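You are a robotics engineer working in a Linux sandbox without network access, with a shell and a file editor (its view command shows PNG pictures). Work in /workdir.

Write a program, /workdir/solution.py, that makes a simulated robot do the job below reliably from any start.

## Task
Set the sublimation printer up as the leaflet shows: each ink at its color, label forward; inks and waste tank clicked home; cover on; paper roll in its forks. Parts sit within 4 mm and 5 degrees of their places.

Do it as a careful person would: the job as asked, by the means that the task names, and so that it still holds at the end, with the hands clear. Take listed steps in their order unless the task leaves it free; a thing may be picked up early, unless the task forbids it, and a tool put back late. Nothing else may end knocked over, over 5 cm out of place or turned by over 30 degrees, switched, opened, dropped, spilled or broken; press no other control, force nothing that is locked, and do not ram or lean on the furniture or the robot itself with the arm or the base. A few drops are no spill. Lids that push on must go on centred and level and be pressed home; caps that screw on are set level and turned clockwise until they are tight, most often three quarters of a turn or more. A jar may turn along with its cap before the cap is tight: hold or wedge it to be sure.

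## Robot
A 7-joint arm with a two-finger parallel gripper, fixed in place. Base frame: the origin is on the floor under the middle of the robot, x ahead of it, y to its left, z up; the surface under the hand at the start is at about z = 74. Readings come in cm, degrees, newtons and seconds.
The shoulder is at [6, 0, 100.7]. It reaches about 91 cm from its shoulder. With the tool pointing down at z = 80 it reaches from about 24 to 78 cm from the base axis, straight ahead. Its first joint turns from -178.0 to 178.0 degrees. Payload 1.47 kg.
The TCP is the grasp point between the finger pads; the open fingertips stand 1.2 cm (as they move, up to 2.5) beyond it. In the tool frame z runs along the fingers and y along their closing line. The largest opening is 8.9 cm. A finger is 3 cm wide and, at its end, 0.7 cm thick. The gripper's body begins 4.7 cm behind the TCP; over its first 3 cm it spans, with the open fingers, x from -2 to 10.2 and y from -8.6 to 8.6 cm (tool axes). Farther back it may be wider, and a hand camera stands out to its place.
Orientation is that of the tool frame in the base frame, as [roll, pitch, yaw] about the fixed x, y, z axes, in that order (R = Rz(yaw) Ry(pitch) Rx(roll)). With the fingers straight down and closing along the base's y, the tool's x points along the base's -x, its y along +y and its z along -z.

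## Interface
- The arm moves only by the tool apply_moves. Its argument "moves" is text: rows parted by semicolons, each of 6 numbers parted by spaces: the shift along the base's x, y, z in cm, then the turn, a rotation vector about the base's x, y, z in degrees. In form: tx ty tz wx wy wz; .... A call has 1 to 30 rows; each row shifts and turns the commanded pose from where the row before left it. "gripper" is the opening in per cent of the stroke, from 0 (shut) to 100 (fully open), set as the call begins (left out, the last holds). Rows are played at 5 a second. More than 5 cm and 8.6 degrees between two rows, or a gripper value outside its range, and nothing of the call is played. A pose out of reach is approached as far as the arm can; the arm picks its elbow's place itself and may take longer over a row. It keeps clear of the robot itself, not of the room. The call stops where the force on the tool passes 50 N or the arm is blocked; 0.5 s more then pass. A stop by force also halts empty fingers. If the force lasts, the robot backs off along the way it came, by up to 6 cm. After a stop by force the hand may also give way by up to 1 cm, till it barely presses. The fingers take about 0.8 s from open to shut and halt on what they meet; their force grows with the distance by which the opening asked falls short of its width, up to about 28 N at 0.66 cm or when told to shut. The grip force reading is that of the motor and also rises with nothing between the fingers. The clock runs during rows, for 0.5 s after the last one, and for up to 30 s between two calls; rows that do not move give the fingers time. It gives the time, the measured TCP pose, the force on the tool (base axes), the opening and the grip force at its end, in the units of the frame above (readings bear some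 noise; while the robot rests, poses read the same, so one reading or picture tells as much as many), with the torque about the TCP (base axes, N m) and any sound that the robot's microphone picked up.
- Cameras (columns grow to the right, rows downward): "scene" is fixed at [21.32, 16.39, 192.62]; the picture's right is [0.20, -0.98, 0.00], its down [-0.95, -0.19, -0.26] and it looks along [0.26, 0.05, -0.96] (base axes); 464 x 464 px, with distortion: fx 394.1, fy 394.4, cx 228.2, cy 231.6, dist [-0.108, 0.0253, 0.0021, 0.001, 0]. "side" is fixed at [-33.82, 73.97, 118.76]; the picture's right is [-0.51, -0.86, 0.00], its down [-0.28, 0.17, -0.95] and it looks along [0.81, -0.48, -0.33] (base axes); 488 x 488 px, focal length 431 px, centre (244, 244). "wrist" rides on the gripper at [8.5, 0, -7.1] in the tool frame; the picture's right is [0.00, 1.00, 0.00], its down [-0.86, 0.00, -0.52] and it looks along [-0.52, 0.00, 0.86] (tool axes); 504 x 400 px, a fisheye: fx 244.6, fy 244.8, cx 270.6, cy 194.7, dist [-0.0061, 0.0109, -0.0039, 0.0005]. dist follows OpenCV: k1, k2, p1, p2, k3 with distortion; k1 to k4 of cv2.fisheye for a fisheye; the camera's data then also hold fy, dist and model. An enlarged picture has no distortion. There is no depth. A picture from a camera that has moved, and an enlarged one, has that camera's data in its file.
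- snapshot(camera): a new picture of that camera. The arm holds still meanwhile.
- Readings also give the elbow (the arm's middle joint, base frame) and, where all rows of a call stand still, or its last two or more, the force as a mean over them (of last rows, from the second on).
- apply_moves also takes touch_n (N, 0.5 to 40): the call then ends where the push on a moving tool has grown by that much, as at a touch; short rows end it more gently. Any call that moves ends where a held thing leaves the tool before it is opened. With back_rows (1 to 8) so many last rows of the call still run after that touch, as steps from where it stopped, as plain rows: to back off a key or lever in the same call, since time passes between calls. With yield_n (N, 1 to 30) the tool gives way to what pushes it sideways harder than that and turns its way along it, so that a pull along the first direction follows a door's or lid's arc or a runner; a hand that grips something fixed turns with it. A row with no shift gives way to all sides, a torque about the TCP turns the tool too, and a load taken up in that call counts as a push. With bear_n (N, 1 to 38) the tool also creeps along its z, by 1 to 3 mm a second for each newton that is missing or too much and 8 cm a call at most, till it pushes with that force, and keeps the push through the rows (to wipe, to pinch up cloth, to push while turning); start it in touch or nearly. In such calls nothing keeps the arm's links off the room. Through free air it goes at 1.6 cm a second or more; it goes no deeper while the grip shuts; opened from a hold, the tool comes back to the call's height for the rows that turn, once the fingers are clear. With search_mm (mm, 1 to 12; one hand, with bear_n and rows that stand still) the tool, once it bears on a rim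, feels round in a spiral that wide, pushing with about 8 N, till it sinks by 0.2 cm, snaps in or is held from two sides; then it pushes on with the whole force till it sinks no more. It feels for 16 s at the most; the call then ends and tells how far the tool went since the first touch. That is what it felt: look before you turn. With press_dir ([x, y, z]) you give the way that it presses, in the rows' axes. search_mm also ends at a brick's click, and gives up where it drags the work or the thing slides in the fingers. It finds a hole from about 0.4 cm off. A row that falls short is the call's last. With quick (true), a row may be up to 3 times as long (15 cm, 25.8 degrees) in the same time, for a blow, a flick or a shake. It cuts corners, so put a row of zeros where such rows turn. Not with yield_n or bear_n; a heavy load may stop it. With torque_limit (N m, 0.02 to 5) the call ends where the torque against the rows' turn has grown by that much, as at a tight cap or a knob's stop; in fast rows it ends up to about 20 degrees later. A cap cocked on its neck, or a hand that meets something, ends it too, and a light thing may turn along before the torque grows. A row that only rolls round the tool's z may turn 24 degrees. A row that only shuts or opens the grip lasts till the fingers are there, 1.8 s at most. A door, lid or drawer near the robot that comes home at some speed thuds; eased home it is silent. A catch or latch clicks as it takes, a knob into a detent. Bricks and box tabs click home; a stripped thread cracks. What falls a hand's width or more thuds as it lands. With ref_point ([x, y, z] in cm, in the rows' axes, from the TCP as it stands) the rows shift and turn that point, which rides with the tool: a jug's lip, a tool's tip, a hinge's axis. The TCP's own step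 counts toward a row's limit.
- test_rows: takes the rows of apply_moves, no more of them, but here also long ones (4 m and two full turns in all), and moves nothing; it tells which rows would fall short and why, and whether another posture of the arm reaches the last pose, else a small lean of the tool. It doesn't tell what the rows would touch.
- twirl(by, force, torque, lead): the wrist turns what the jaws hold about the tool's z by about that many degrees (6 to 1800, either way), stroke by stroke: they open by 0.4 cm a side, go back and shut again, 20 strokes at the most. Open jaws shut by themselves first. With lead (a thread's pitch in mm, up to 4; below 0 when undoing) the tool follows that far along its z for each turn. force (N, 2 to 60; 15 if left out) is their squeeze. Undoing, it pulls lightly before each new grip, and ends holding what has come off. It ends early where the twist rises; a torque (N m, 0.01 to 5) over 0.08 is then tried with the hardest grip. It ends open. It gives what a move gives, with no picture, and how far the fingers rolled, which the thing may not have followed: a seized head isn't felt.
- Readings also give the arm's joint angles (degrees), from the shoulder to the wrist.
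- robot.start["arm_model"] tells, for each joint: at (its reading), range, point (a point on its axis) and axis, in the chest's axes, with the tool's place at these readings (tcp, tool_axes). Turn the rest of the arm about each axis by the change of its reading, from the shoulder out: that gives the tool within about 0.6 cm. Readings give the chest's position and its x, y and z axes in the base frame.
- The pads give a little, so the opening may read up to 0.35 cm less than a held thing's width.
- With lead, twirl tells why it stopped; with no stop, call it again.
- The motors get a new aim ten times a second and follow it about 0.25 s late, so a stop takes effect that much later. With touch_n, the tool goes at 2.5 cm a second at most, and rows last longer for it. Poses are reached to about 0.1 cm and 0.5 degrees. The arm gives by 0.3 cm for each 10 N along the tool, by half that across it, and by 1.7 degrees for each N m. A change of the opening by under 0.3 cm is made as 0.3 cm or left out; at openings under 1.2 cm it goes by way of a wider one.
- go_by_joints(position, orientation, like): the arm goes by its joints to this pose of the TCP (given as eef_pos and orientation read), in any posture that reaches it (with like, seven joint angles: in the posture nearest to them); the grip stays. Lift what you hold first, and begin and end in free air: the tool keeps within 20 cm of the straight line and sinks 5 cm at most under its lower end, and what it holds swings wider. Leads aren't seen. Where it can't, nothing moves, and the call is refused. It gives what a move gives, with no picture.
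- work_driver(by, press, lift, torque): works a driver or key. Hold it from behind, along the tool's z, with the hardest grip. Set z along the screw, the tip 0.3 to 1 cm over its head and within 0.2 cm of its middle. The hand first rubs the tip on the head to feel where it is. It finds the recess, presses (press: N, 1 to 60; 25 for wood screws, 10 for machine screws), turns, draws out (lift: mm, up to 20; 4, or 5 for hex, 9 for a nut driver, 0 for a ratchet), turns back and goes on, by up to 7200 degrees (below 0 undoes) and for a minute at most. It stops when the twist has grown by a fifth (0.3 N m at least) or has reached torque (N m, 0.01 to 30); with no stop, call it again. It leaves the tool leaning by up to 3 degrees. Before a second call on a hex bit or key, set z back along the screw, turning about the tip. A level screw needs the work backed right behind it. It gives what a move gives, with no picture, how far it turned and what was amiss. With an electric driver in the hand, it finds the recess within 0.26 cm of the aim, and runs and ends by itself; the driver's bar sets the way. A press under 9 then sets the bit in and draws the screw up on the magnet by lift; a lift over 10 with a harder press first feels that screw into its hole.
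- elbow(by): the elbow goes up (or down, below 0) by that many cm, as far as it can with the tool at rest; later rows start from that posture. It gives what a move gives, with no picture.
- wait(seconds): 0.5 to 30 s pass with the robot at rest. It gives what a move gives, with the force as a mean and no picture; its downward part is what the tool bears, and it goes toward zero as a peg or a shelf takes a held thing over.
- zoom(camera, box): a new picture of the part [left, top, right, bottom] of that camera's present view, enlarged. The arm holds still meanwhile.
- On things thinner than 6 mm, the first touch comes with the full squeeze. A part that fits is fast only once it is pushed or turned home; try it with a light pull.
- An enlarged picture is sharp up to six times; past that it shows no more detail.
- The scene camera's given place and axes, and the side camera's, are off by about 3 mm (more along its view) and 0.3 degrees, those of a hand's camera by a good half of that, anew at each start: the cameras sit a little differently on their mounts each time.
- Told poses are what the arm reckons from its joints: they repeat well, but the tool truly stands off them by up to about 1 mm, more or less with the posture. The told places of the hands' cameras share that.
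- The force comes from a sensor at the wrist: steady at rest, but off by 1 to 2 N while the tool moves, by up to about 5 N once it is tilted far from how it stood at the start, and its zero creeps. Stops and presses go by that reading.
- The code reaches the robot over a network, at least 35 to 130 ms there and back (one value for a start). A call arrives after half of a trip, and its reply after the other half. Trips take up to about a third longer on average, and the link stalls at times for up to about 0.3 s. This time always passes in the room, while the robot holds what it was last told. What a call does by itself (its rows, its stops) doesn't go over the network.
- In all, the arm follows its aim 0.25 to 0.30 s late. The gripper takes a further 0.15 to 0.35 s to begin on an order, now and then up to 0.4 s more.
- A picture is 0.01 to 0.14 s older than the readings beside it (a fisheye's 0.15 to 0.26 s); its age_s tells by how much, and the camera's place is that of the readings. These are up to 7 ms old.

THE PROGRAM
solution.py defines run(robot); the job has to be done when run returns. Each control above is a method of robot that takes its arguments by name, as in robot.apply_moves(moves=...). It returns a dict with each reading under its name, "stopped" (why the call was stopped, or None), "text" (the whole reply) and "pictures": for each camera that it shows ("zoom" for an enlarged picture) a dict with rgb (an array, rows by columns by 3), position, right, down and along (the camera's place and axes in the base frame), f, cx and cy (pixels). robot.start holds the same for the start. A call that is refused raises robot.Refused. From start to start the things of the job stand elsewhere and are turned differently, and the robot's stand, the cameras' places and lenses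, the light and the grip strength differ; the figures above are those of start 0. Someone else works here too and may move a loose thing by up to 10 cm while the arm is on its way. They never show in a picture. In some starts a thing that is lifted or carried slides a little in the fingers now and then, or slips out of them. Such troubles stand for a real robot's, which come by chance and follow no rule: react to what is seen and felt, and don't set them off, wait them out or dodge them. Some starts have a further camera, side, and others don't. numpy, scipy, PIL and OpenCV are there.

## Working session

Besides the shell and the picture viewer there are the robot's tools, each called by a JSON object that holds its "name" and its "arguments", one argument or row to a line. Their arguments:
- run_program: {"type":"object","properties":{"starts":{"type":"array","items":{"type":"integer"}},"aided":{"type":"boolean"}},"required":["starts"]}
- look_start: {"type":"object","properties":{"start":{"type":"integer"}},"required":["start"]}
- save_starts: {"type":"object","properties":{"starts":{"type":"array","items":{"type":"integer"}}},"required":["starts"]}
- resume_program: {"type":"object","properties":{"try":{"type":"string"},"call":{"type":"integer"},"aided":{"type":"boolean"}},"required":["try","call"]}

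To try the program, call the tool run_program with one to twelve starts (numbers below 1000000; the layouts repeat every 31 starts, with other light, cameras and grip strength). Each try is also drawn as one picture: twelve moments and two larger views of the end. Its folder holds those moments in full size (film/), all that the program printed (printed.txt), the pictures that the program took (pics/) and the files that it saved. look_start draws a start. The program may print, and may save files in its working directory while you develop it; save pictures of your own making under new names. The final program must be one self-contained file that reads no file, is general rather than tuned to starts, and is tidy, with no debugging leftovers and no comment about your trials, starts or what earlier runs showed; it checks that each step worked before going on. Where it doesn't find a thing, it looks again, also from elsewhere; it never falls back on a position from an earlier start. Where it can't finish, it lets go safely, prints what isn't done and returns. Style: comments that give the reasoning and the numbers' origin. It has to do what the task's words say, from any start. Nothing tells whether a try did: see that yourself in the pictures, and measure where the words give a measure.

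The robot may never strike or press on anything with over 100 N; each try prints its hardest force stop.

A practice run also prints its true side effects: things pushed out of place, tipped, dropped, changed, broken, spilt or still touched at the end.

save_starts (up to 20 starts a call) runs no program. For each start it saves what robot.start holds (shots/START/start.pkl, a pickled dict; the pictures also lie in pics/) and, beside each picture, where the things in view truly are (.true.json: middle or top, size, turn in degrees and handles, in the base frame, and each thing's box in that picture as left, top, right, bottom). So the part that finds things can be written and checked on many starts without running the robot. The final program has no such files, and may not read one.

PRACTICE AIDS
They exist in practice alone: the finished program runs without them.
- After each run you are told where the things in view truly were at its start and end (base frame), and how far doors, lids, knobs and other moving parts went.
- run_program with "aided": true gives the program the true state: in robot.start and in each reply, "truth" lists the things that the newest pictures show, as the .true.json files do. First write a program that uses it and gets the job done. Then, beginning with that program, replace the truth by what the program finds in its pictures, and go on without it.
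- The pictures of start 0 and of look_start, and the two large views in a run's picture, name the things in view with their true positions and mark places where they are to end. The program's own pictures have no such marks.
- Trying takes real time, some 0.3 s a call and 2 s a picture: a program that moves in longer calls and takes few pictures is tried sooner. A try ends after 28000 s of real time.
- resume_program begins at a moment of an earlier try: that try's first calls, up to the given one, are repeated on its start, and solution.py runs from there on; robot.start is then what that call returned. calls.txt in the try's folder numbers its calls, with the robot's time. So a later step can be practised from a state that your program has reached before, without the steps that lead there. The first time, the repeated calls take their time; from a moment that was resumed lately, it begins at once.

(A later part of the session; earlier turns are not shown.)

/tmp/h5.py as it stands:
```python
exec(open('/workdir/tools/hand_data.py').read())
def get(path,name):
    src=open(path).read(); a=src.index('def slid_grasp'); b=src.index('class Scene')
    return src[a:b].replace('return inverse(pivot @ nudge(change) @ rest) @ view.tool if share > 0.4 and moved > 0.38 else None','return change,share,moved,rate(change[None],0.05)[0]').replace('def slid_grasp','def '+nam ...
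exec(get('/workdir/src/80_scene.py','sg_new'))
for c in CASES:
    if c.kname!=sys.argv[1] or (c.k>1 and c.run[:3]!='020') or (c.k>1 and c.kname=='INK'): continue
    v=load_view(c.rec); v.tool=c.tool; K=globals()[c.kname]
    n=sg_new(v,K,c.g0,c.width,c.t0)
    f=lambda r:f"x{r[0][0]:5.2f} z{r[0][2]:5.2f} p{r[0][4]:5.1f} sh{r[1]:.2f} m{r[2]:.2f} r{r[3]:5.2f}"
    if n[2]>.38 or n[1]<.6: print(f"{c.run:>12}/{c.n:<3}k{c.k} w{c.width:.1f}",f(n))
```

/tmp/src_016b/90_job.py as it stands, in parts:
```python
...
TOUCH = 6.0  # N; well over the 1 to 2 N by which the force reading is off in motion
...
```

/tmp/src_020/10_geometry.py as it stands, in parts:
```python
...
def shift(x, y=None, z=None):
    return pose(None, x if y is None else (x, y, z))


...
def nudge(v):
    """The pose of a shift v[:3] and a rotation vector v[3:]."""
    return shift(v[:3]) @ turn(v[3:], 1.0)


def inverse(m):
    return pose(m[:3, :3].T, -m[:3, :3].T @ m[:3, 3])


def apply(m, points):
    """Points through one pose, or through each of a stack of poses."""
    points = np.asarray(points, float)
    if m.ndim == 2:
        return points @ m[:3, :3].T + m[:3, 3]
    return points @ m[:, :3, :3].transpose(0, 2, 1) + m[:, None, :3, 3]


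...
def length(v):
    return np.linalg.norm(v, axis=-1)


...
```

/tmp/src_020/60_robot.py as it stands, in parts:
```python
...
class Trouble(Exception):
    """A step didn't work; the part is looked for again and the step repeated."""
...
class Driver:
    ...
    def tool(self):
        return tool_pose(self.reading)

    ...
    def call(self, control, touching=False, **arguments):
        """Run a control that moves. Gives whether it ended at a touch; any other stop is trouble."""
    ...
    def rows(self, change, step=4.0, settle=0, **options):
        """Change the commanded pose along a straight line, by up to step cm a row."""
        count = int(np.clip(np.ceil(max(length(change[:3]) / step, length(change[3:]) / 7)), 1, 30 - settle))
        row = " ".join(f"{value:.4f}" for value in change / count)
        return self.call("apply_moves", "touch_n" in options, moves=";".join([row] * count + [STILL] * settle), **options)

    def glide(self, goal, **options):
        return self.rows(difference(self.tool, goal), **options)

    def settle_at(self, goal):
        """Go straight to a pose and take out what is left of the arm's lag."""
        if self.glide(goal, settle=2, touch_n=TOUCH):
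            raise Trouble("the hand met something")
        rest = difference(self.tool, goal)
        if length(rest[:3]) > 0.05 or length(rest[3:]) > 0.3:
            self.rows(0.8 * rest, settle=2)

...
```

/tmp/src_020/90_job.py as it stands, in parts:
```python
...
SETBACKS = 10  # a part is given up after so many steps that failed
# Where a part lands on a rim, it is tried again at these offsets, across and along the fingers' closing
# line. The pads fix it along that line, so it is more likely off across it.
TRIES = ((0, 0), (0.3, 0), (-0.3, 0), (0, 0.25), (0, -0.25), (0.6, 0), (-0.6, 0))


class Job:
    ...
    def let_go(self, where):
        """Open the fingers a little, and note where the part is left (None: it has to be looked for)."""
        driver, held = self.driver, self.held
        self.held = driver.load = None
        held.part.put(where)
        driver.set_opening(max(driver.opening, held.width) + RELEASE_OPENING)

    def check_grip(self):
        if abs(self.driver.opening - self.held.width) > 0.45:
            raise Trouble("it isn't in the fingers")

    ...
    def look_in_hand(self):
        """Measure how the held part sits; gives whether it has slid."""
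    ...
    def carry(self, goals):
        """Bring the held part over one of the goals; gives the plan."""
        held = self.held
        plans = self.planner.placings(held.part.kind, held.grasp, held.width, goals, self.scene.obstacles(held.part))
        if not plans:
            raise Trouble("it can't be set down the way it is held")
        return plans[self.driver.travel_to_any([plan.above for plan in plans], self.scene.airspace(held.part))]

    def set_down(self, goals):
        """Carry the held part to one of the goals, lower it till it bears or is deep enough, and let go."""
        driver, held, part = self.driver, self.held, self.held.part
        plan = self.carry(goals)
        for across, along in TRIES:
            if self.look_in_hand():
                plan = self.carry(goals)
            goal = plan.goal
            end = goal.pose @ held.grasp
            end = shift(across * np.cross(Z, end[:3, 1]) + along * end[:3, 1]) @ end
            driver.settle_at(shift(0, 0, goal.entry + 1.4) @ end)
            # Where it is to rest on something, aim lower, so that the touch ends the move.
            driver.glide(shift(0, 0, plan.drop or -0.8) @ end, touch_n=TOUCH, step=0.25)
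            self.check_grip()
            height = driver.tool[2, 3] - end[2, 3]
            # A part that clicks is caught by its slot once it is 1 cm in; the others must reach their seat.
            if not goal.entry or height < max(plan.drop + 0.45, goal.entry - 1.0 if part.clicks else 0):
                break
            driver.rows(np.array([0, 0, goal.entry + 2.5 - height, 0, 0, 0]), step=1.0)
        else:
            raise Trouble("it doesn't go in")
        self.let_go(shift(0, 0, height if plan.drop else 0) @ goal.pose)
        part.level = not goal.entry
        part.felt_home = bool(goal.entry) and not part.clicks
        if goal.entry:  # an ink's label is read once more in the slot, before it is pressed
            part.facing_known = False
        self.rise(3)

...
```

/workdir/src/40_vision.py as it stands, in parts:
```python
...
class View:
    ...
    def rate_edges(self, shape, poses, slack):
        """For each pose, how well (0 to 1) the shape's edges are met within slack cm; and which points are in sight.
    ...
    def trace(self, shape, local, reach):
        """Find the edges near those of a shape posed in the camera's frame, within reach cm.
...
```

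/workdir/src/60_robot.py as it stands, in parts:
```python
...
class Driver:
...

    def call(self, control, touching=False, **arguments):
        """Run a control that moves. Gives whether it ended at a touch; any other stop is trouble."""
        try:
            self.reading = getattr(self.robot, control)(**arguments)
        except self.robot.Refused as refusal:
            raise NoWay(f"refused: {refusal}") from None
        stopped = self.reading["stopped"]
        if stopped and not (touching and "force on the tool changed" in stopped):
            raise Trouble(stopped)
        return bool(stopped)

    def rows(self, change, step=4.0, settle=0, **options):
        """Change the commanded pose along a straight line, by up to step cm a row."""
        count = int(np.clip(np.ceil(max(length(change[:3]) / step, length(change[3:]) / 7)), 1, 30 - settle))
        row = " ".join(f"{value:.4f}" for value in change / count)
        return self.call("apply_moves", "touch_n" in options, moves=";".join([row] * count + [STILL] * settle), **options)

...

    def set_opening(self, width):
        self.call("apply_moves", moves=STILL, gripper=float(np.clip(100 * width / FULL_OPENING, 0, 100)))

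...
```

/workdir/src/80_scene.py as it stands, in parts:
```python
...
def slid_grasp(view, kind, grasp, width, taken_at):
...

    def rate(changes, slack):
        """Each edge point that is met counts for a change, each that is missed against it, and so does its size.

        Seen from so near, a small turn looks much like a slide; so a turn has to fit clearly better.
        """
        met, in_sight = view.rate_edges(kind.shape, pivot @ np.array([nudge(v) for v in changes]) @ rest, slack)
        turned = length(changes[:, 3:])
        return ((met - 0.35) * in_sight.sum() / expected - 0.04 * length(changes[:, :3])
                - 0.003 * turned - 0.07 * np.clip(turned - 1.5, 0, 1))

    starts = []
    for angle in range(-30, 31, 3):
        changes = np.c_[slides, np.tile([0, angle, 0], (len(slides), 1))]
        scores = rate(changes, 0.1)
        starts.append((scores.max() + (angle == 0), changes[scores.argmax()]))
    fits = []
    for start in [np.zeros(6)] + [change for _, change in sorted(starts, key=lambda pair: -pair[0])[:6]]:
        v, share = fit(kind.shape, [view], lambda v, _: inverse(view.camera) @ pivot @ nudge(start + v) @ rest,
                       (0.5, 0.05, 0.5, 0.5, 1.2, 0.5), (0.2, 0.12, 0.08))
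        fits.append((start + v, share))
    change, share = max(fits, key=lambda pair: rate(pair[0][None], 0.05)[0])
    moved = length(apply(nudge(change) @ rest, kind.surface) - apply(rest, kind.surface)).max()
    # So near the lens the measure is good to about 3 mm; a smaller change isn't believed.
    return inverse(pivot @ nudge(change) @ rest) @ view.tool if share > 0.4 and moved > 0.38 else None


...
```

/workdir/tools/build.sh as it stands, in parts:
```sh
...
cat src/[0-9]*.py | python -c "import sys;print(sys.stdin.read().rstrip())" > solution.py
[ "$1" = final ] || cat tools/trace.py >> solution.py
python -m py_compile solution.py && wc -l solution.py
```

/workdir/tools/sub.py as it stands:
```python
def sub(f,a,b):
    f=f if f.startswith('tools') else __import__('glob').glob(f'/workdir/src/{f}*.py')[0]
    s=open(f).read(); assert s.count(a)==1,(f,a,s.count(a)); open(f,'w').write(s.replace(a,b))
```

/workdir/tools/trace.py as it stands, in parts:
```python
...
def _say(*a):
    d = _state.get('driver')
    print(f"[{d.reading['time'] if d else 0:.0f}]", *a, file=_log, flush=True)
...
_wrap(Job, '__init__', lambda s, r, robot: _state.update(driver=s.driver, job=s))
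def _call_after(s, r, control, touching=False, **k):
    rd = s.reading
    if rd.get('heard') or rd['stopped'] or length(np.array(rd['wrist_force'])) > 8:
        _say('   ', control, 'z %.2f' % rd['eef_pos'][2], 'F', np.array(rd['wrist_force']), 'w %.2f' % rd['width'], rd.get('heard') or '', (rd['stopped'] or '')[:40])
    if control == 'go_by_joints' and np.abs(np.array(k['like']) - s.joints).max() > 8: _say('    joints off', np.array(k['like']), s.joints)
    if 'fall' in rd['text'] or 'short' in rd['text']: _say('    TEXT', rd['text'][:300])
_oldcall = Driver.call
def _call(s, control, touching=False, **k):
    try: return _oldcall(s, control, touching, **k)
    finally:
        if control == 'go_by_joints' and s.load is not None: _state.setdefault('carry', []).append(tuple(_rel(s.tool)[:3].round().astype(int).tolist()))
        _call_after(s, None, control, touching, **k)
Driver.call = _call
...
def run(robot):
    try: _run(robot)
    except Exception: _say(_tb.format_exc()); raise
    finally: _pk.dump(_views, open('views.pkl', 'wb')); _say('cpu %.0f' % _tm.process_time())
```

{"name": "resume_program", "arguments": {
  "try": "020_start8",
  "call": 326
}}

```text
start 8: the program ran to its end; ended at 573 s after 3 calls; force stops 0; side effects: pr hood is still touched; picture: runs/022_start8/film.png
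truly, at the start (base frame, cm): ink bay cover middle [46.8, 59.2, 76.9], turned -28.0 degrees; transfer paper roll middle [89.6, 7.2, 77.7], turned 63.0 degrees; waste ink tank middle [67.2, 1.4, 76.9], turned 59.0 degrees; black ink cartridge middle [29.2, 36.6, 75.1], turned -53.0 degrees; cyan ink cartridge middle [25.4, 49.1, 75.1], turned 161.0 degrees; magenta ink cartridge middle [37.1, 52.6, 75.1], turned 116.0 degrees; yellow ink cartridge middle [42.2, 23.1, 75.1], turned -2.0 degrees; sublimation printer middle [58.2, 31.3, 81.8], turned -45.0 degrees
truly, at the end (base frame, cm): ink bay cover middle [48.0, 34.2, 87.8], turned -44.0 degrees; transfer paper roll middle [89.6, 7.2, 77.7], turned 63.0 degrees; waste ink tank middle [67.2, 1.4, 76.9], turned 59.0 degrees; black ink cartridge middle [44.7, 37.4, 85.0], turned -45.0 degrees; cyan ink cartridge middle [46.9, 35.3, 85.0], turned -45.0 degrees; magenta ink cartridge middle [49.0, 33.2, 85.0], turned -45.0 degrees; yellow ink cartridge middle [51.1, 31.0, 85.0], turned -45.0 degrees; sublimation printer middle [58.2, 31.3, 81.8], turned -45.0 degrees; leaflet middle [82.8, 54.1, 97.3], turned -43.0 degrees
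[48.09, 34.1, 88.88] [179.9, -15.2, -45.2] [1.7, -0.6, -1.6] 6.79
time: 571.3
eef_pos: [48.23, 33.96, 88.09]
orientation: [179.9, -15.3, -43.7]
wrist_force: [-2.9, -0.1, 7.7]
mean force: [1.19, 0.27, 6.63]
ft_torque: [-0.18, 0.15, -0.87]
width: 6.79
grasp_force: 27.6
joint angles: [49.7, 18.8, -6.1, 108.7, -16.7, 53.3, 97.7]
elbow: [15.72, 10.6, 126.8]
joints allow a turn about the tool's z of: [80.0, -280.0]
the tool went since the first touch: [0.09, -0.18, -0.13]
chest position: [-0.04, -0.02, 100.71]
chest axes: [[1.0, 0.0, 0.0003], [0.0, 1.0, 0.0002], [-0.0003, -0.0002, 1.0]]
{'stopped': None, 'time': 571.3, 'eef_pos': [48.23, 33.96, 88.09], 'orientation': [179.9, -15.3, -43.7], 'wrist_force': [-2.9, -0.1, 7.7], 'mean force': [1.19, 0.27, 6.63], 'ft_torque': [-0.18, 0.15, -0.87], 'width': 6.79, 'grasp_force': 27.6, 'joint angles': [49.7, 18.8, -6.1, 108.7, -16.7, 53.3, 97.7], 'elbow': [15.72, 10.6, 126.8], "joints allow a turn about the tool's z of": [80.0, -280.0], 'the tool went since the first touch': [0.09, -0.18, -0.13], 'chest position': [-0.04, -0.02, 100.71], 'chest axes': [[1.0, 0.0, 0.0003], [0.0, 1.0, 0.0002], [-0.0003, -0.0002, 1.0]]}
[48.23, 33.96, 88.08] [-2.7, -0.6, 9.5]
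```

```bash
cd /workdir && cat > /tmp/e.py <<'E'
exec(open('tools/sub.py').read())
src=open('src/80_scene.py').read()
a=src.index('    def rate(changes, slack):'); b=src.index('    moved = length(apply(nudge(change)')
src=src[:a]+'''    def rate(changes, slack):
        """Each edge point that is met counts for a change, each that is missed against it, and so does its size."""
        met, in_sight = view.rate_edges(kind.shape, pivot @ np.array([nudge(v) for v in changes]) @ rest, slack)
        return (met - 0.35) * in_sight.sum() / expected - 0.04 * length(changes[:, :3]) - 0.006 * length(changes[:, 3:])

    def best_change(angles):
        starts, fits = [], []
        for angle in angles:
            changes = np.c_[slides, np.tile([0, angle, 0], (len(slides), 1))]
            scores = rate(changes, 0.1)
            starts.append((scores.max(), changes[scores.argmax()]))
        for start in [np.zeros(6)] + [change for _, change in sorted(starts, key=lambda pair: -pair[0])[:5]]:
            v, share = fit(kind.shape, [view], lambda v, _: inverse(view.camera) @ pivot @ nudge(start + v) @ rest,
                           (0.5, 0.05, 0.5, 0.5, 1.2, 0.5), (0.2, 0.12, 0.08))
            fits.append((start + v, share))
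        return max(fits, key=lambda pair: rate(pair[0][None], 0.05)[0])

    change, share = best_change((-1, 0, 1))
    if share < 0.75:  # a small turn looks much like a slide, so it is only considered where no slide fits well
        change, share = best_change(range(-30, 31, 3))
'''+src[b:]
open('src/80_scene.py','w').write(src)

sub('60','''    def call(self, control, touching=False, **arguments):
        """Run a control that moves. Gives whether it ended at a touch; any other stop is trouble."""
''','''    def call(self, control, **arguments):
        """Run a control that moves. Gives whether it ended as it was told to; any other stop is trouble."""
''')
sub('60','''        if stopped and not (touching and "force on the tool changed" in stopped):
''','''        if stopped and not ("search_mm" in arguments or "touch_n" in arguments and "force on the tool changed" in stopped):
''')
sub('60','''self.call("apply_moves", "touch_n" in options, moves=''','''self.call("apply_moves", moves=''')
sub('60','''    def set_opening(self, width):''','''    def feel_in(self):
        """Bear down lightly and feel round in a spiral till the held thing sinks; gives how far it sank."""
        height = self.tool[2, 3]
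        self.call("apply_moves", moves=";".join([STILL] * 3), bear_n=8, search_mm=6, press_dir=[0, 0, -1])
        return height - self.tool[2, 3]

    def set_opening(self, width):''')
sub('90','''# Where a part lands on a rim, it is tried again at these offsets, across and along the fingers' closing
# line. The pads fix it along that line, so it is more likely off across it.
TRIES = ((0, 0), (0.3, 0), (-0.3, 0), (0, 0.25), (0, -0.25), (0.6, 0), (-0.6, 0))
''','''# The spiral finds a hole from 0.4 cm off. Failing that, a part is tried again at these offsets across the
# fingers' closing line; along that line the pads fix it.
TRIES = (0, 0, 0.6, -0.6)
''')
src=open('src/90_job.py').read()
a=src.index('    def set_down(self, goals):'); b=src.index('        part.level = not goal.entry')
src=src[:a]+'''    def lower(self, plan, end):
        """Lower the held part towards the tool pose at which it would be home; gives whether it got in."""
        driver, entry = self.driver, plan.goal.entry
        driver.settle_at(shift(0, 0, entry + 1.4) @ end)
        # Where it is to rest on something, aim lower, so that the touch ends the move.
        driver.glide(shift(0, 0, plan.drop or -0.8) @ end, touch_n=TOUCH, step=0.25)
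        # A part that clicks is caught by its slot once it is 1 cm in; the others must reach their seat.
        enough = end[2, 3] + max(plan.drop + 0.45, entry - 1.0 if self.held.part.clicks else 0)
        self.check_grip()
        while entry and driver.tool[2, 3] > enough:  # it bears on a rim
            sunk = driver.feel_in()
            self.check_grip()
            if sunk < 0.4:
                return False
        return True

    def set_down(self, goals):
        """Carry the held part to one of the goals, lower it till it bears or is deep enough, and let go."""
        driver, held, part = self.driver, self.held, self.held.part
        plan = self.carry(goals)
        for across in TRIES:
            if self.look_in_hand():
                plan = self.carry(goals)
            goal = plan.goal
            end = goal.pose @ held.grasp
            if self.lower(plan, shift(across * np.cross(Z, end[:3, 1])) @ end):
                break
            driver.rows(np.array([0, 0, end[2, 3] + goal.entry + 2.5 - driver.tool[2, 3], 0, 0, 0]), step=1.0)
        else:
            raise Trouble("it doesn't go in")
        height = driver.tool[2, 3] - end[2, 3]
        if plan.drop and height < plan.drop - 0.1:  # lower down the fingers have no room to open
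            driver.rows(np.array([0, 0, plan.drop - height, 0, 0, 0]), step=0.3)
        self.let_go(shift(0, 0, max(height, plan.drop) if plan.drop else 0) @ goal.pose)
'''+src[b:]
open('src/90_job.py','w').write(src)
t=open('tools/trace.py').read()
t=t.replace("def _call_after(s, r, control, touching=False, **k):","def _call_after(s, r, control, **k):").replace("def _call(s, control, touching=False, **k):","def _call(s, control, **k):").replace("_oldcall(s, control, touching, **k)","_oldcall(s, control, **k)").replace("_call_after(s, None, control, touching, **k)","_call_after(s, None, control, **k)")
t=t.replace("    if control == 'go_by_joints' and np.abs","    if 'search_mm' in k: _say('    SEARCH', rd.get('the tool went since the first touch'), rd['stopped'])\n    if control == 'go_by_joints' and np.abs")
t=t.replace("_say('cpu %.0f' % _tm.process_time())","_say('cpu %.0f' % _tm.process_time(), 'rss %.0f' % (__import__('resource').getrusage(0).ru_maxrss / 1024))")
open('tools/trace.py','w').write(t)
E
python /tmp/e.py && for k in COVER TANK ROLL INK; do echo $k; python /tmp/h5.py $k; done; tools/build.sh; tools/log.sh 020_start25 100 200
```

```text
COVER
  015_start4/118k1 w1.3 x-0.04 z 0.61 p  0.8 sh0.94 m0.72 r 0.33
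 020_start17/47 k0 w1.3 x 0.04 z 0.27 p-10.6 sh0.83 m1.78 r 0.30
 020_start17/48 k1 w1.3 x 0.04 z 0.31 p-10.5 sh0.85 m1.79 r 0.31
 020_start17/49 k2 w1.3 x 0.05 z 0.33 p-10.4 sh0.85 m1.79 r 0.32
 020_start17/50 k3 w1.3 x 0.07 z 0.30 p-10.0 sh0.76 m1.69 r 0.32
 020_start17/51 k4 w1.3 x 0.07 z 0.27 p-10.1 sh0.78 m1.66 r 0.28
 020_start17/52 k5 w1.3 x 0.06 z 0.21 p-10.5 sh0.95 m1.70 r 0.34
 020_start17/53 k6 w1.3 x 0.07 z 0.77 p -9.5 sh0.97 m2.02 r 0.39
 020_start17/63 k0 w1.3 x-0.29 z 0.80 p-10.9 sh0.77 m2.44 r 0.21
TANK
ROLL
 020_start19/64 k0 w5.0 x 0.06 z 0.37 p  0.7 sh0.92 m0.53 r 0.56
  020_start8/59 k0 w5.0 x-0.05 z-0.23 p  0.8 sh0.88 m0.40 r 0.36
INK
  015_start1/14 k1 w5.0 x 0.29 z 0.72 p -1.8 sh1.00 m0.85 r 0.65
  015_start4/39 k1 w5.0 x 0.00 z 0.60 p -0.4 sh0.99 m0.62 r 0.56
  015_start4/43 k1 w5.0 x 0.08 z 0.51 p  0.9 sh0.97 m0.58 r 0.62
  015_start4/53 k1 w5.0 x 0.18 z 0.40 p -0.1 sh0.98 m0.46 r 0.63
  015_start4/59 k1 w5.0 x 0.68 z-0.04 p -0.1 sh0.76 m0.69 r 0.64
 016_start11/25 k1 w5.0 x 0.36 z-0.02 p -0.7 sh0.86 m0.38 r 0.62
 016_start13/14 k1 w5.0 x 0.05 z 0.58 p -0.5 sh0.94 m0.61 r 0.57
 016_start13/17 k0 w5.0 x-0.13 z 0.30 p -2.1 sh1.00 m0.49 r 0.62
 016_start13/18 k1 w5.0 x-0.04 z 0.44 p -0.6 sh1.00 m0.49 r 0.64
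 016_start13/33 k1 w5.0 x 0.04 z 0.88 p  0.2 sh1.00 m0.89 r 0.65
 016_start13/39 k0 w5.0 x-0.05 z 0.09 p -0.0 sh0.25 m0.11 r-0.23
 016_start13/71 k1 w5.0 x 0.14 z 0.31 p -0.6 sh1.00 m0.38 r 0.60
  016_start2/40 k1 w5.0 x-0.48 z 0.75 p  3.9 sh0.84 m1.05 r 0.46
  016_start7/14 k1 w5.0 x 0.02 z 0.65 p -1.4 sh0.95 m0.73 r 0.47
  016_start7/18 k1 w5.0 x 0.66 z 0.28 p  0.3 sh0.99 m0.74 r 0.64
  016_start7/53 k1 w5.0 x-0.28 z 0.74 p  0.5 sh0.97 m0.82 r 0.49
  017_start6/22 k0 w2.2 x-0.07 z 0.62 p  0.3 sh1.00 m0.64 r 0.22
  017_start6/23 k1 w2.2 x-0.02 z 0.66 p  0.2 sh0.98 m0.67 r 0.25
  017_start6/38 k0 w2.2 x 0.34 z 0.20 p -0.6 sh0.97 m0.43 r 0.29
  017_start6/39 k1 w2.2 x 0.35 z 0.17 p -0.1 sh0.98 m0.40 r 0.27
  017_start6/54 k0 w2.2 x 0.41 z-0.20 p -1.7 sh0.90 m0.53 r 0.17
  017_start6/55 k1 w2.2 x 0.27 z-0.16 p  0.9 sh0.89 m0.40 r 0.19
  017_start7/13 k0 w5.0 x 0.06 z 0.66 p -0.6 sh0.95 m0.71 r 0.46
  017_start7/16 k0 w5.0 x-0.41 z 0.79 p -8.9 sh0.91 m1.58 r 0.43
  017_start7/64 k0 w5.0 x 0.52 z 0.34 p  1.6 sh0.94 m0.74 r 0.47
  017_start8/101k0 w5.0 x 0.24 z 0.01 p  1.7 sh0.98 m0.38 r 0.58
 020_start17/13 k0 w5.0 x-0.07 z 0.06 p  2.4 sh1.00 m0.39 r 0.61
 020_start17/26 k0 w5.0 x 0.41 z 0.24 p  0.6 sh1.00 m0.53 r 0.61
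 020_start17/27 k1 w5.0 x 0.46 z 0.21 p -0.2 sh1.00 m0.52 r 0.50
 020_start17/40 k0 w7.0 x-0.48 z 0.36 p  1.9 sh0.93 m0.70 r 0.43
 020_start18/16 k0 w5.0 x 0.52 z 0.44 p  1.7 sh1.00 m0.77 r 0.66
 020_start19/52 k0 w5.0 x 0.38 z-0.17 p -0.9 sh0.86 m0.45 r 0.63
 020_start20/13 k0 w5.0 x 0.03 z 0.41 p -0.4 sh0.97 m0.44 r 0.58
1904 solution.py
[106]     carried (-36, -8, 14) (-32, -7, 16) (-28, -7, 17) (-24, -6, 19) (-20, -6, 20) (-16, -6, 22) (-12, -5, 23) (-12, -5, 19)
[107]   in hand v13 [0. 0. 0. 0. 0. 0.] w 4.99
[114]     apply_moves z 89.35 F [0.5 0.  0.8] w 4.99  stopped in row 14: the force on the tool
[117] ADVANCE black ink
[122]   label True [-13.72  -5.01   9.89   0.08   0.18  -0.01]
[122]   offset black ink [0.13 0.2  2.29] 0.2 deg
[122] PRESS black ink
[122]   offset black ink [0.13 0.2  2.29] 0.2 deg
[132]     apply_moves z 93.35 F [ 0.  -0.1  0.2] w 0.00  stopped in row 7: the force on the tool 
[134]     apply_moves z 93.25 F [-2.   0.8 11. ] w 0.00  
[135]     apply_moves z 92.69 F [-0.7  0.3  8.1] w 0.00  
[136]     apply_moves z 92.63 F [-1.5  0.4 13.7] w 0.00  
[137]     apply_moves z 92.58 F [-1.8  0.1 18.3] w 0.00  
[138]     apply_moves z 92.49 F [-2.6  0.2 24.1] w 0.00  
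[139]     apply_moves z 91.66 F [-0.5 -0.4 16.5] w 0.00  
[140]     apply_moves z 91.29 F [ 0.1  0.3 16.4] w 0.00  
[141]     apply_moves z 90.99 F [-0.3 -0.5 18.4] w 0.00 snap 
[144] ADVANCE cyan ink
[150]   label True x up
[150] TAKE cyan ink
[150] PLAN cyan ink 23 cost 4.0 w 5.0 lean 45/45 drop 1.9 home [ 60.  39. -29.  92.   4.  96. 159.] [-17.  -2.   2. 125.  45.  77.  56.]
[165]     apply_moves z 78.69 F [-0.8  0.3  1.2] w 6.56  stopped in row 2: the force on the tool 
[165] >>> cyan ink: the hand met something on its way down
[165] RECOVER 
[167] SURVEY
[171]   NOT confirmed cyan ink
[171] ADVANCE cyan ink
[181]   label True x up
[181] TAKE cyan ink
[181] PLAN cyan ink 12 cost 3.6 w 5.0 lean 45/45 drop 1.9 home [ 49.  48. -20.  73.  -1. 103. 157.] [-17.  -2.   2. 125.  45.  77.  56.]
[200] SET_DOWN 
```

```bash
cd /workdir && awk -F'[][]' '$2>=144 && $2<=190' runs/020_start25/log.txt | grep -E "cyan|>>>" | cut -c1-150; awk -F'[][]' '$2>=120 && $2<=200' runs/020_start11/log.txt | grep -E "cyan|>>>" | cut -c1-150; ls runs/020_start25/pics | sed -n 1,60p | tr '\n' ' '
```

```text
[144] ADVANCE cyan ink
[150]   match cyan ink v15 level 0.98 [-21.96 -15.47   1.09  -0.76   0.64   0.  ]
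[150]   match cyan ink v15 loose 0.98 [-21.97 -15.48   1.07  -0.76   0.64   0.  ]
[150] TAKE cyan ink
[150] PLAN cyan ink 23 cost 4.0 w 5.0 lean 45/45 drop 1.9 home [ 60.  39. -29.  92.   4.  96. 159.] [-17.  -2.   2. 125.  45.  77.  56.]
[160]   match cyan ink v16 level 0.81 [-21.98 -15.52   1.03  -0.77   0.64  -0.  ]
[160]   match cyan ink v16 loose 0.89 [-22.   -15.55   0.99  -0.77   0.64  -0.01]
[165] >>> cyan ink: the hand met something on its way down
[171]   NOT confirmed cyan ink
[171]   match cyan ink v18 level 0.87 [-22.32  -9.03   1.1   -0.79   0.61   0.  ]
[171]   match cyan ink v19 level 0.85 [-22.3   -9.02   1.1   -0.79   0.61   0.  ]
[171]   survey cyan ink [-22.32  -9.03   1.1   -0.79   0.61   0.  ]
[171] ADVANCE cyan ink
[181]   match cyan ink v24 level 0.96 [-22.63  -9.     1.11  -0.79   0.62  -0.  ]
[181]   match cyan ink v24 loose 0.93 [-22.66  -9.02   1.17  -0.79   0.62  -0.01]
[181] TAKE cyan ink
[181] PLAN cyan ink 12 cost 3.6 w 5.0 lean 45/45 drop 1.9 home [ 49.  48. -20.  73.  -1. 103. 157.] [-17.  -2.   2. 125.  45.  77.  56.]
[188]   match cyan ink v25 level 0.83 [-22.5   -8.97   0.99  -0.79   0.62  -0.  ]
[188]   match cyan ink v25 loose 0.83 [-22.47  -8.93   0.95  -0.79   0.62  -0.01]
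[143] ADVANCE cyan ink
[148]   match cyan ink v15 level 0.94 [-27.85  -3.24   1.12   0.35  -0.94  -0.  ]
[148]   match cyan ink v15 loose 0.92 [-27.84  -3.24   1.12   0.35  -0.94   0.  ]
[148] TAKE cyan ink
[148] PLAN cyan ink 381 cost 4.3 w 5.0 lean 0/0 drop 0.0 [ 7.  -4.5 11.8 -1.  -0.   0. ] [ 51.  12.   2. 124.  -1.  44. -11.] [ 16.  18.   4. 105.  -1
[167]   match cyan ink v16 level 0.95 [-27.91  -3.25   1.05   0.35  -0.94  -0.  ]
[167]   match cyan ink v16 loose 0.95 [-27.91  -3.26   1.04   0.35  -0.94  -0.  ]
[175] >>> cyan ink: it isn't in the fingers
[182]   match cyan ink v18 level 0.87 [-29.99  -9.4    1.1    0.39  -0.92  -0.  ]
[182]   survey cyan ink [-29.99  -9.4    1.1    0.39  -0.92  -0.  ]
[182] ADVANCE cyan ink
[191]   match cyan ink v24 level 0.95 [-30.15  -9.47   1.09   0.38  -0.92   0.  ]
[191]   match cyan ink v24 loose 0.97 [-30.13  -9.45   1.05   0.38  -0.93   0.01]
[191] TAKE cyan ink
[191] PLAN cyan ink 310 cost 4.6 w 5.0 lean 0/0 drop 0.0 [ 7.  -4.5 11.8 -1.  -0.   0. ] [ 56.   3.   2. 137.   0.  41. -10.] [ 16.  18.   4. 105.  -1
000_scene.json 000_scene.png 000_side.json 000_side.png 000_wrist.json 000_wrist.png 003_zoom.json 003_zoom.png 008_zoom.json 008_zoom.png 013_zoom.json 013_zoom.png 019_zoom.json 019_zoom.png 023_zoom.json 023_zoom.png 024_zoom.json 024_zoom.png 025_zoom.json 025_zoom.png 026_zoom.json 026_zoom.png 027_zoom.json 027_zoom.png 028_zoom.json 028_zoom.png 029_zoom.json 029_zoom.png 037_zoom.json 037_zoom.png 045_zoom.json 045_zoom.png 067_zoom.json 067_zoom.png 079_zoom.json 079_zoom.png 105_zoom.json 105_zoom.png 113_zoom.json 113_zoom.png 122_zoom.json 122_zoom.png 123_zoom.json 123_zoom.png 124_zoom.json 124_zoom.png 125_zoom.json 125_zoom.png 126_zoom.json 126_zoom.png 127_zoom.json 127_zoom.png 128_zoom.json 128_zoom.png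 134_zoom.json 134_zoom.png 139_zoom.json 139_zoom.png 155_zoom.json 155_zoom.png 
```

{"name": "run_program", "arguments": {
  "starts": [12,14,16,25,23,24]
}}

```text
start 12: the program ran to its end; ended at 726 s after 451 calls; force stops 0; side effects: none; picture: runs/023_start12/film.png
truly, at the start (base frame, cm): ink bay cover middle [36.0, 55.5, 76.9], turned -26.0 degrees; transfer paper roll middle [78.8, -5.0, 76.8], turned -128.0 degrees; waste ink tank middle [70.0, 14.7, 76.9], turned 14.0 degrees; black ink cartridge middle [27.7, 48.8, 75.1], turned 131.0 degrees; cyan ink cartridge middle [20.1, 28.9, 75.1], turned 149.0 degrees; magenta ink cartridge middle [9.7, 46.0, 75.1], turned 141.0 degrees; yellow ink cartridge middle [21.1, 42.4, 75.1], turned 12.0 degrees
truly, at the end (base frame, cm): ink bay cover middle [37.2, 30.7, 87.7], turned -45.0 degrees; transfer paper roll middle [52.7, 32.8, 88.2], turned -45.0 degrees; waste ink tank middle [52.7, 15.3, 84.4], turned -45.0 degrees; black ink cartridge middle [34.1, 33.9, 85.0], turned -45.0 degrees; cyan ink cartridge middle [36.3, 31.8, 85.0], turned -45.0 degrees; magenta ink cartridge middle [38.4, 29.6, 85.0], turned -45.0 degrees; yellow ink cartridge middle [40.5, 27.5, 85.0], turned -45.0 degrees
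cyan ink: the hand met something on its way down
cyan ink: its label can't be read from here
The printer is set up.

start 14: the program ran to its end; ended at 793 s after 466 calls; force stops 0; side effects: none; picture: runs/023_start14/film.png
truly, at the start (base frame, cm): ink bay cover middle [43.3, 61.4, 76.9], turned -138.0 degrees; transfer paper roll middle [87.2, 6.7, 77.7], turned 63.0 degrees; waste ink tank middle [56.8, 1.6, 76.9], turned -119.0 degrees; black ink cartridge middle [46.9, 49.3, 75.1], turned 161.0 degrees; cyan ink cartridge middle [33.9, 21.4, 75.1], turned -20.0 degrees; magenta ink cartridge middle [20.4, 34.5, 75.1], turned 24.0 degrees; yellow ink cartridge middle [37.7, 40.4, 75.1], turned -81.0 degrees; sublimation printer middle [58.2, 24.3, 81.8], turned -45.0 degrees
truly, at the end (base frame, cm): ink bay cover middle [47.9, 27.1, 87.7], turned 135.0 degrees; transfer paper roll middle [63.2, 29.4, 88.2], turned 135.0 degrees; waste ink tank middle [63.4, 11.8, 84.4], turned -45.0 degrees; black ink cartridge middle [44.7, 30.3, 85.0], turned -45.0 degrees; cyan ink cartridge middle [46.9, 28.2, 85.0], turned -45.0 degrees; magenta ink cartridge middle [49.0, 26.1, 85.0], turned -45.0 degrees; yellow ink cartridge middle [51.1, 24.0, 85.0], turned -46.0 degrees
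black ink: stopped in row 1: the held thing left the tool; the commanded pose is now the measured one
black ink: stopped in row 3: the held thing left the tool; the commanded pose is now the measured one
black ink: it isn't where it was
black ink: it isn't where it was
The printer is set up.

start 16: the program ran to its end; ended at 758 s after 478 calls; force stops 0; side effects: none; picture: runs/023_start16/film.png
truly, at the start (base frame, cm): ink bay cover middle [29.2, 65.4, 76.9], turned -84.0 degrees; transfer paper roll middle [66.9, 23.1, 77.7], turned 42.0 degrees; waste ink tank middle [42.2, 16.8, 76.9], turned 29.0 degrees; black ink cartridge middle [21.1, 48.8, 75.1], turned 33.0 degrees; cyan ink cartridge middle [16.7, 59.0, 75.1], turned 38.0 degrees; magenta ink cartridge middle [21.4, 36.5, 75.1], turned 124.0 degrees; yellow ink cartridge middle [7.8, 54.2, 75.1], turned 25.0 degrees; sublimation printer middle [44.0, 38.4, 81.8], turned -45.0 degrees
truly, at the end (base frame, cm): ink bay cover middle [33.8, 41.3, 87.7], turned -45.0 degrees; transfer paper roll middle [49.1, 43.5, 88.2], turned 135.0 degrees; waste ink tank middle [49.2, 25.9, 84.4], turned -45.0 degrees; black ink cartridge middle [30.6, 44.5, 85.0], turned -45.0 degrees; cyan ink cartridge middle [32.7, 42.4, 85.1], turned -45.0 degrees; magenta ink cartridge middle [34.8, 40.2, 85.0], turned -45.0 degrees; yellow ink cartridge middle [37.0, 38.1, 85.1], turned -45.0 degrees
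black ink: stopped in row 6: the held thing left the tool; the commanded pose is now the measured one
black ink: the hand met something on its way down
The printer is set up.

start 25: the program ran to its end; ended at 700 s after 446 calls; force stops 0; side effects: none; picture: runs/023_start25/film.png
truly, at the start (base frame, cm): ink bay cover middle [58.9, 34.8, 76.9], turned 133.0 degrees; transfer paper roll middle [48.5, -43.0, 77.7], turned -18.0 degrees; waste ink tank middle [48.8, -28.8, 76.9], turned 104.0 degrees; black ink cartridge middle [43.8, 31.5, 75.1], turned -156.0 degrees; cyan ink cartridge middle [39.9, 20.7, 75.1], turned -130.0 degrees; magenta ink cartridge middle [67.3, 21.6, 75.1], turned 130.0 degrees; yellow ink cartridge middle [70.0, -6.3, 75.1], turned -159.0 degrees; sublimation printer middle [53.3, -4.0, 81.8], turned -90.0 degrees
truly, at the end (base frame, cm): ink bay cover middle [48.1, 5.3, 87.7], turned 90.0 degrees; transfer paper roll middle [60.5, -4.0, 88.2], turned 90.0 degrees; waste ink tank middle [48.1, -16.5, 84.4], turned 90.0 degrees; black ink cartridge middle [48.1, 9.8, 85.0], turned -90.0 degrees; cyan ink cartridge middle [48.1, 6.8, 85.1], turned -90.0 degrees; magenta ink cartridge middle [48.1, 3.8, 85.0], turned -90.0 degrees; yellow ink cartridge middle [48.1, 0.8, 85.0], turned -90.0 degrees
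black ink: it isn't in the fingers
The printer is set up.

start 23: the program ran to its end; ended at 752 s after 467 calls; force stops 0; side effects: none; picture: runs/023_start23/film.png
truly, at the start (base frame, cm): ink bay cover middle [41.0, 59.7, 76.9], turned 106.0 degrees; transfer paper roll middle [81.9, 8.9, 77.7], turned 18.0 degrees; waste ink tank middle [59.9, 4.2, 76.9], turned -61.0 degrees; black ink cartridge middle [26.0, 57.4, 75.1], turned 113.0 degrees; cyan ink cartridge middle [34.9, 30.5, 75.1], turned 118.0 degrees; magenta ink cartridge middle [23.3, 47.3, 75.1], turned -135.0 degrees; yellow ink cartridge middle [37.2, 44.6, 75.1], turned -104.0 degrees; sublimation printer middle [58.2, 31.3, 81.8], turned -45.0 degrees
truly, at the end (base frame, cm): ink bay cover middle [48.0, 34.2, 87.7], turned 135.0 degrees; transfer paper roll middle [63.3, 36.4, 88.2], turned -45.0 degrees; waste ink tank middle [63.4, 18.8, 84.4], turned -45.0 degrees; black ink cartridge middle [44.8, 37.4, 85.0], turned -46.0 degrees; cyan ink cartridge middle [46.9, 35.3, 85.1], turned -45.0 degrees; magenta ink cartridge middle [49.0, 33.2, 85.0], turned -45.0 degrees; yellow ink cartridge middle [51.1, 31.0, 85.1], turned -45.0 degrees
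cyan ink: it has been moved
The printer is set up.

start 24: the program ran to its end; ended at 632 s after 395 calls; force stops 0; side effects: none; picture: runs/023_start24/film.png
truly, at the start (base frame, cm): ink bay cover middle [30.8, 59.0, 76.9], turned -165.0 degrees; transfer paper roll middle [73.6, 5.4, 77.7], turned 16.0 degrees; waste ink tank middle [49.8, 8.8, 76.9], turned -56.0 degrees; black ink cartridge middle [32.0, 25.8, 75.1], turned 118.0 degrees; cyan ink cartridge middle [22.8, 32.9, 75.1], turned 70.0 degrees; magenta ink cartridge middle [10.3, 48.7, 75.1], turned -180.0 degrees; yellow ink cartridge middle [16.5, 54.4, 75.1], turned 133.0 degrees; sublimation printer middle [47.6, 34.9, 81.8], turned -45.0 degrees
truly, at the end (base frame, cm): ink bay cover middle [37.5, 37.8, 87.7], turned 135.0 degrees; transfer paper roll middle [52.7, 40.0, 88.2], turned 135.0 degrees; waste ink tank middle [52.7, 22.4, 84.4], turned -45.0 degrees; black ink cartridge middle [34.1, 40.9, 85.0], turned -45.0 degrees; cyan ink cartridge middle [36.3, 38.8, 85.0], turned -45.0 degrees; magenta ink cartridge middle [38.4, 36.7, 85.0], turned -45.0 degrees; yellow ink cartridge middle [40.5, 34.6, 85.0], turned -45.0 degrees
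The printer is set up.
```

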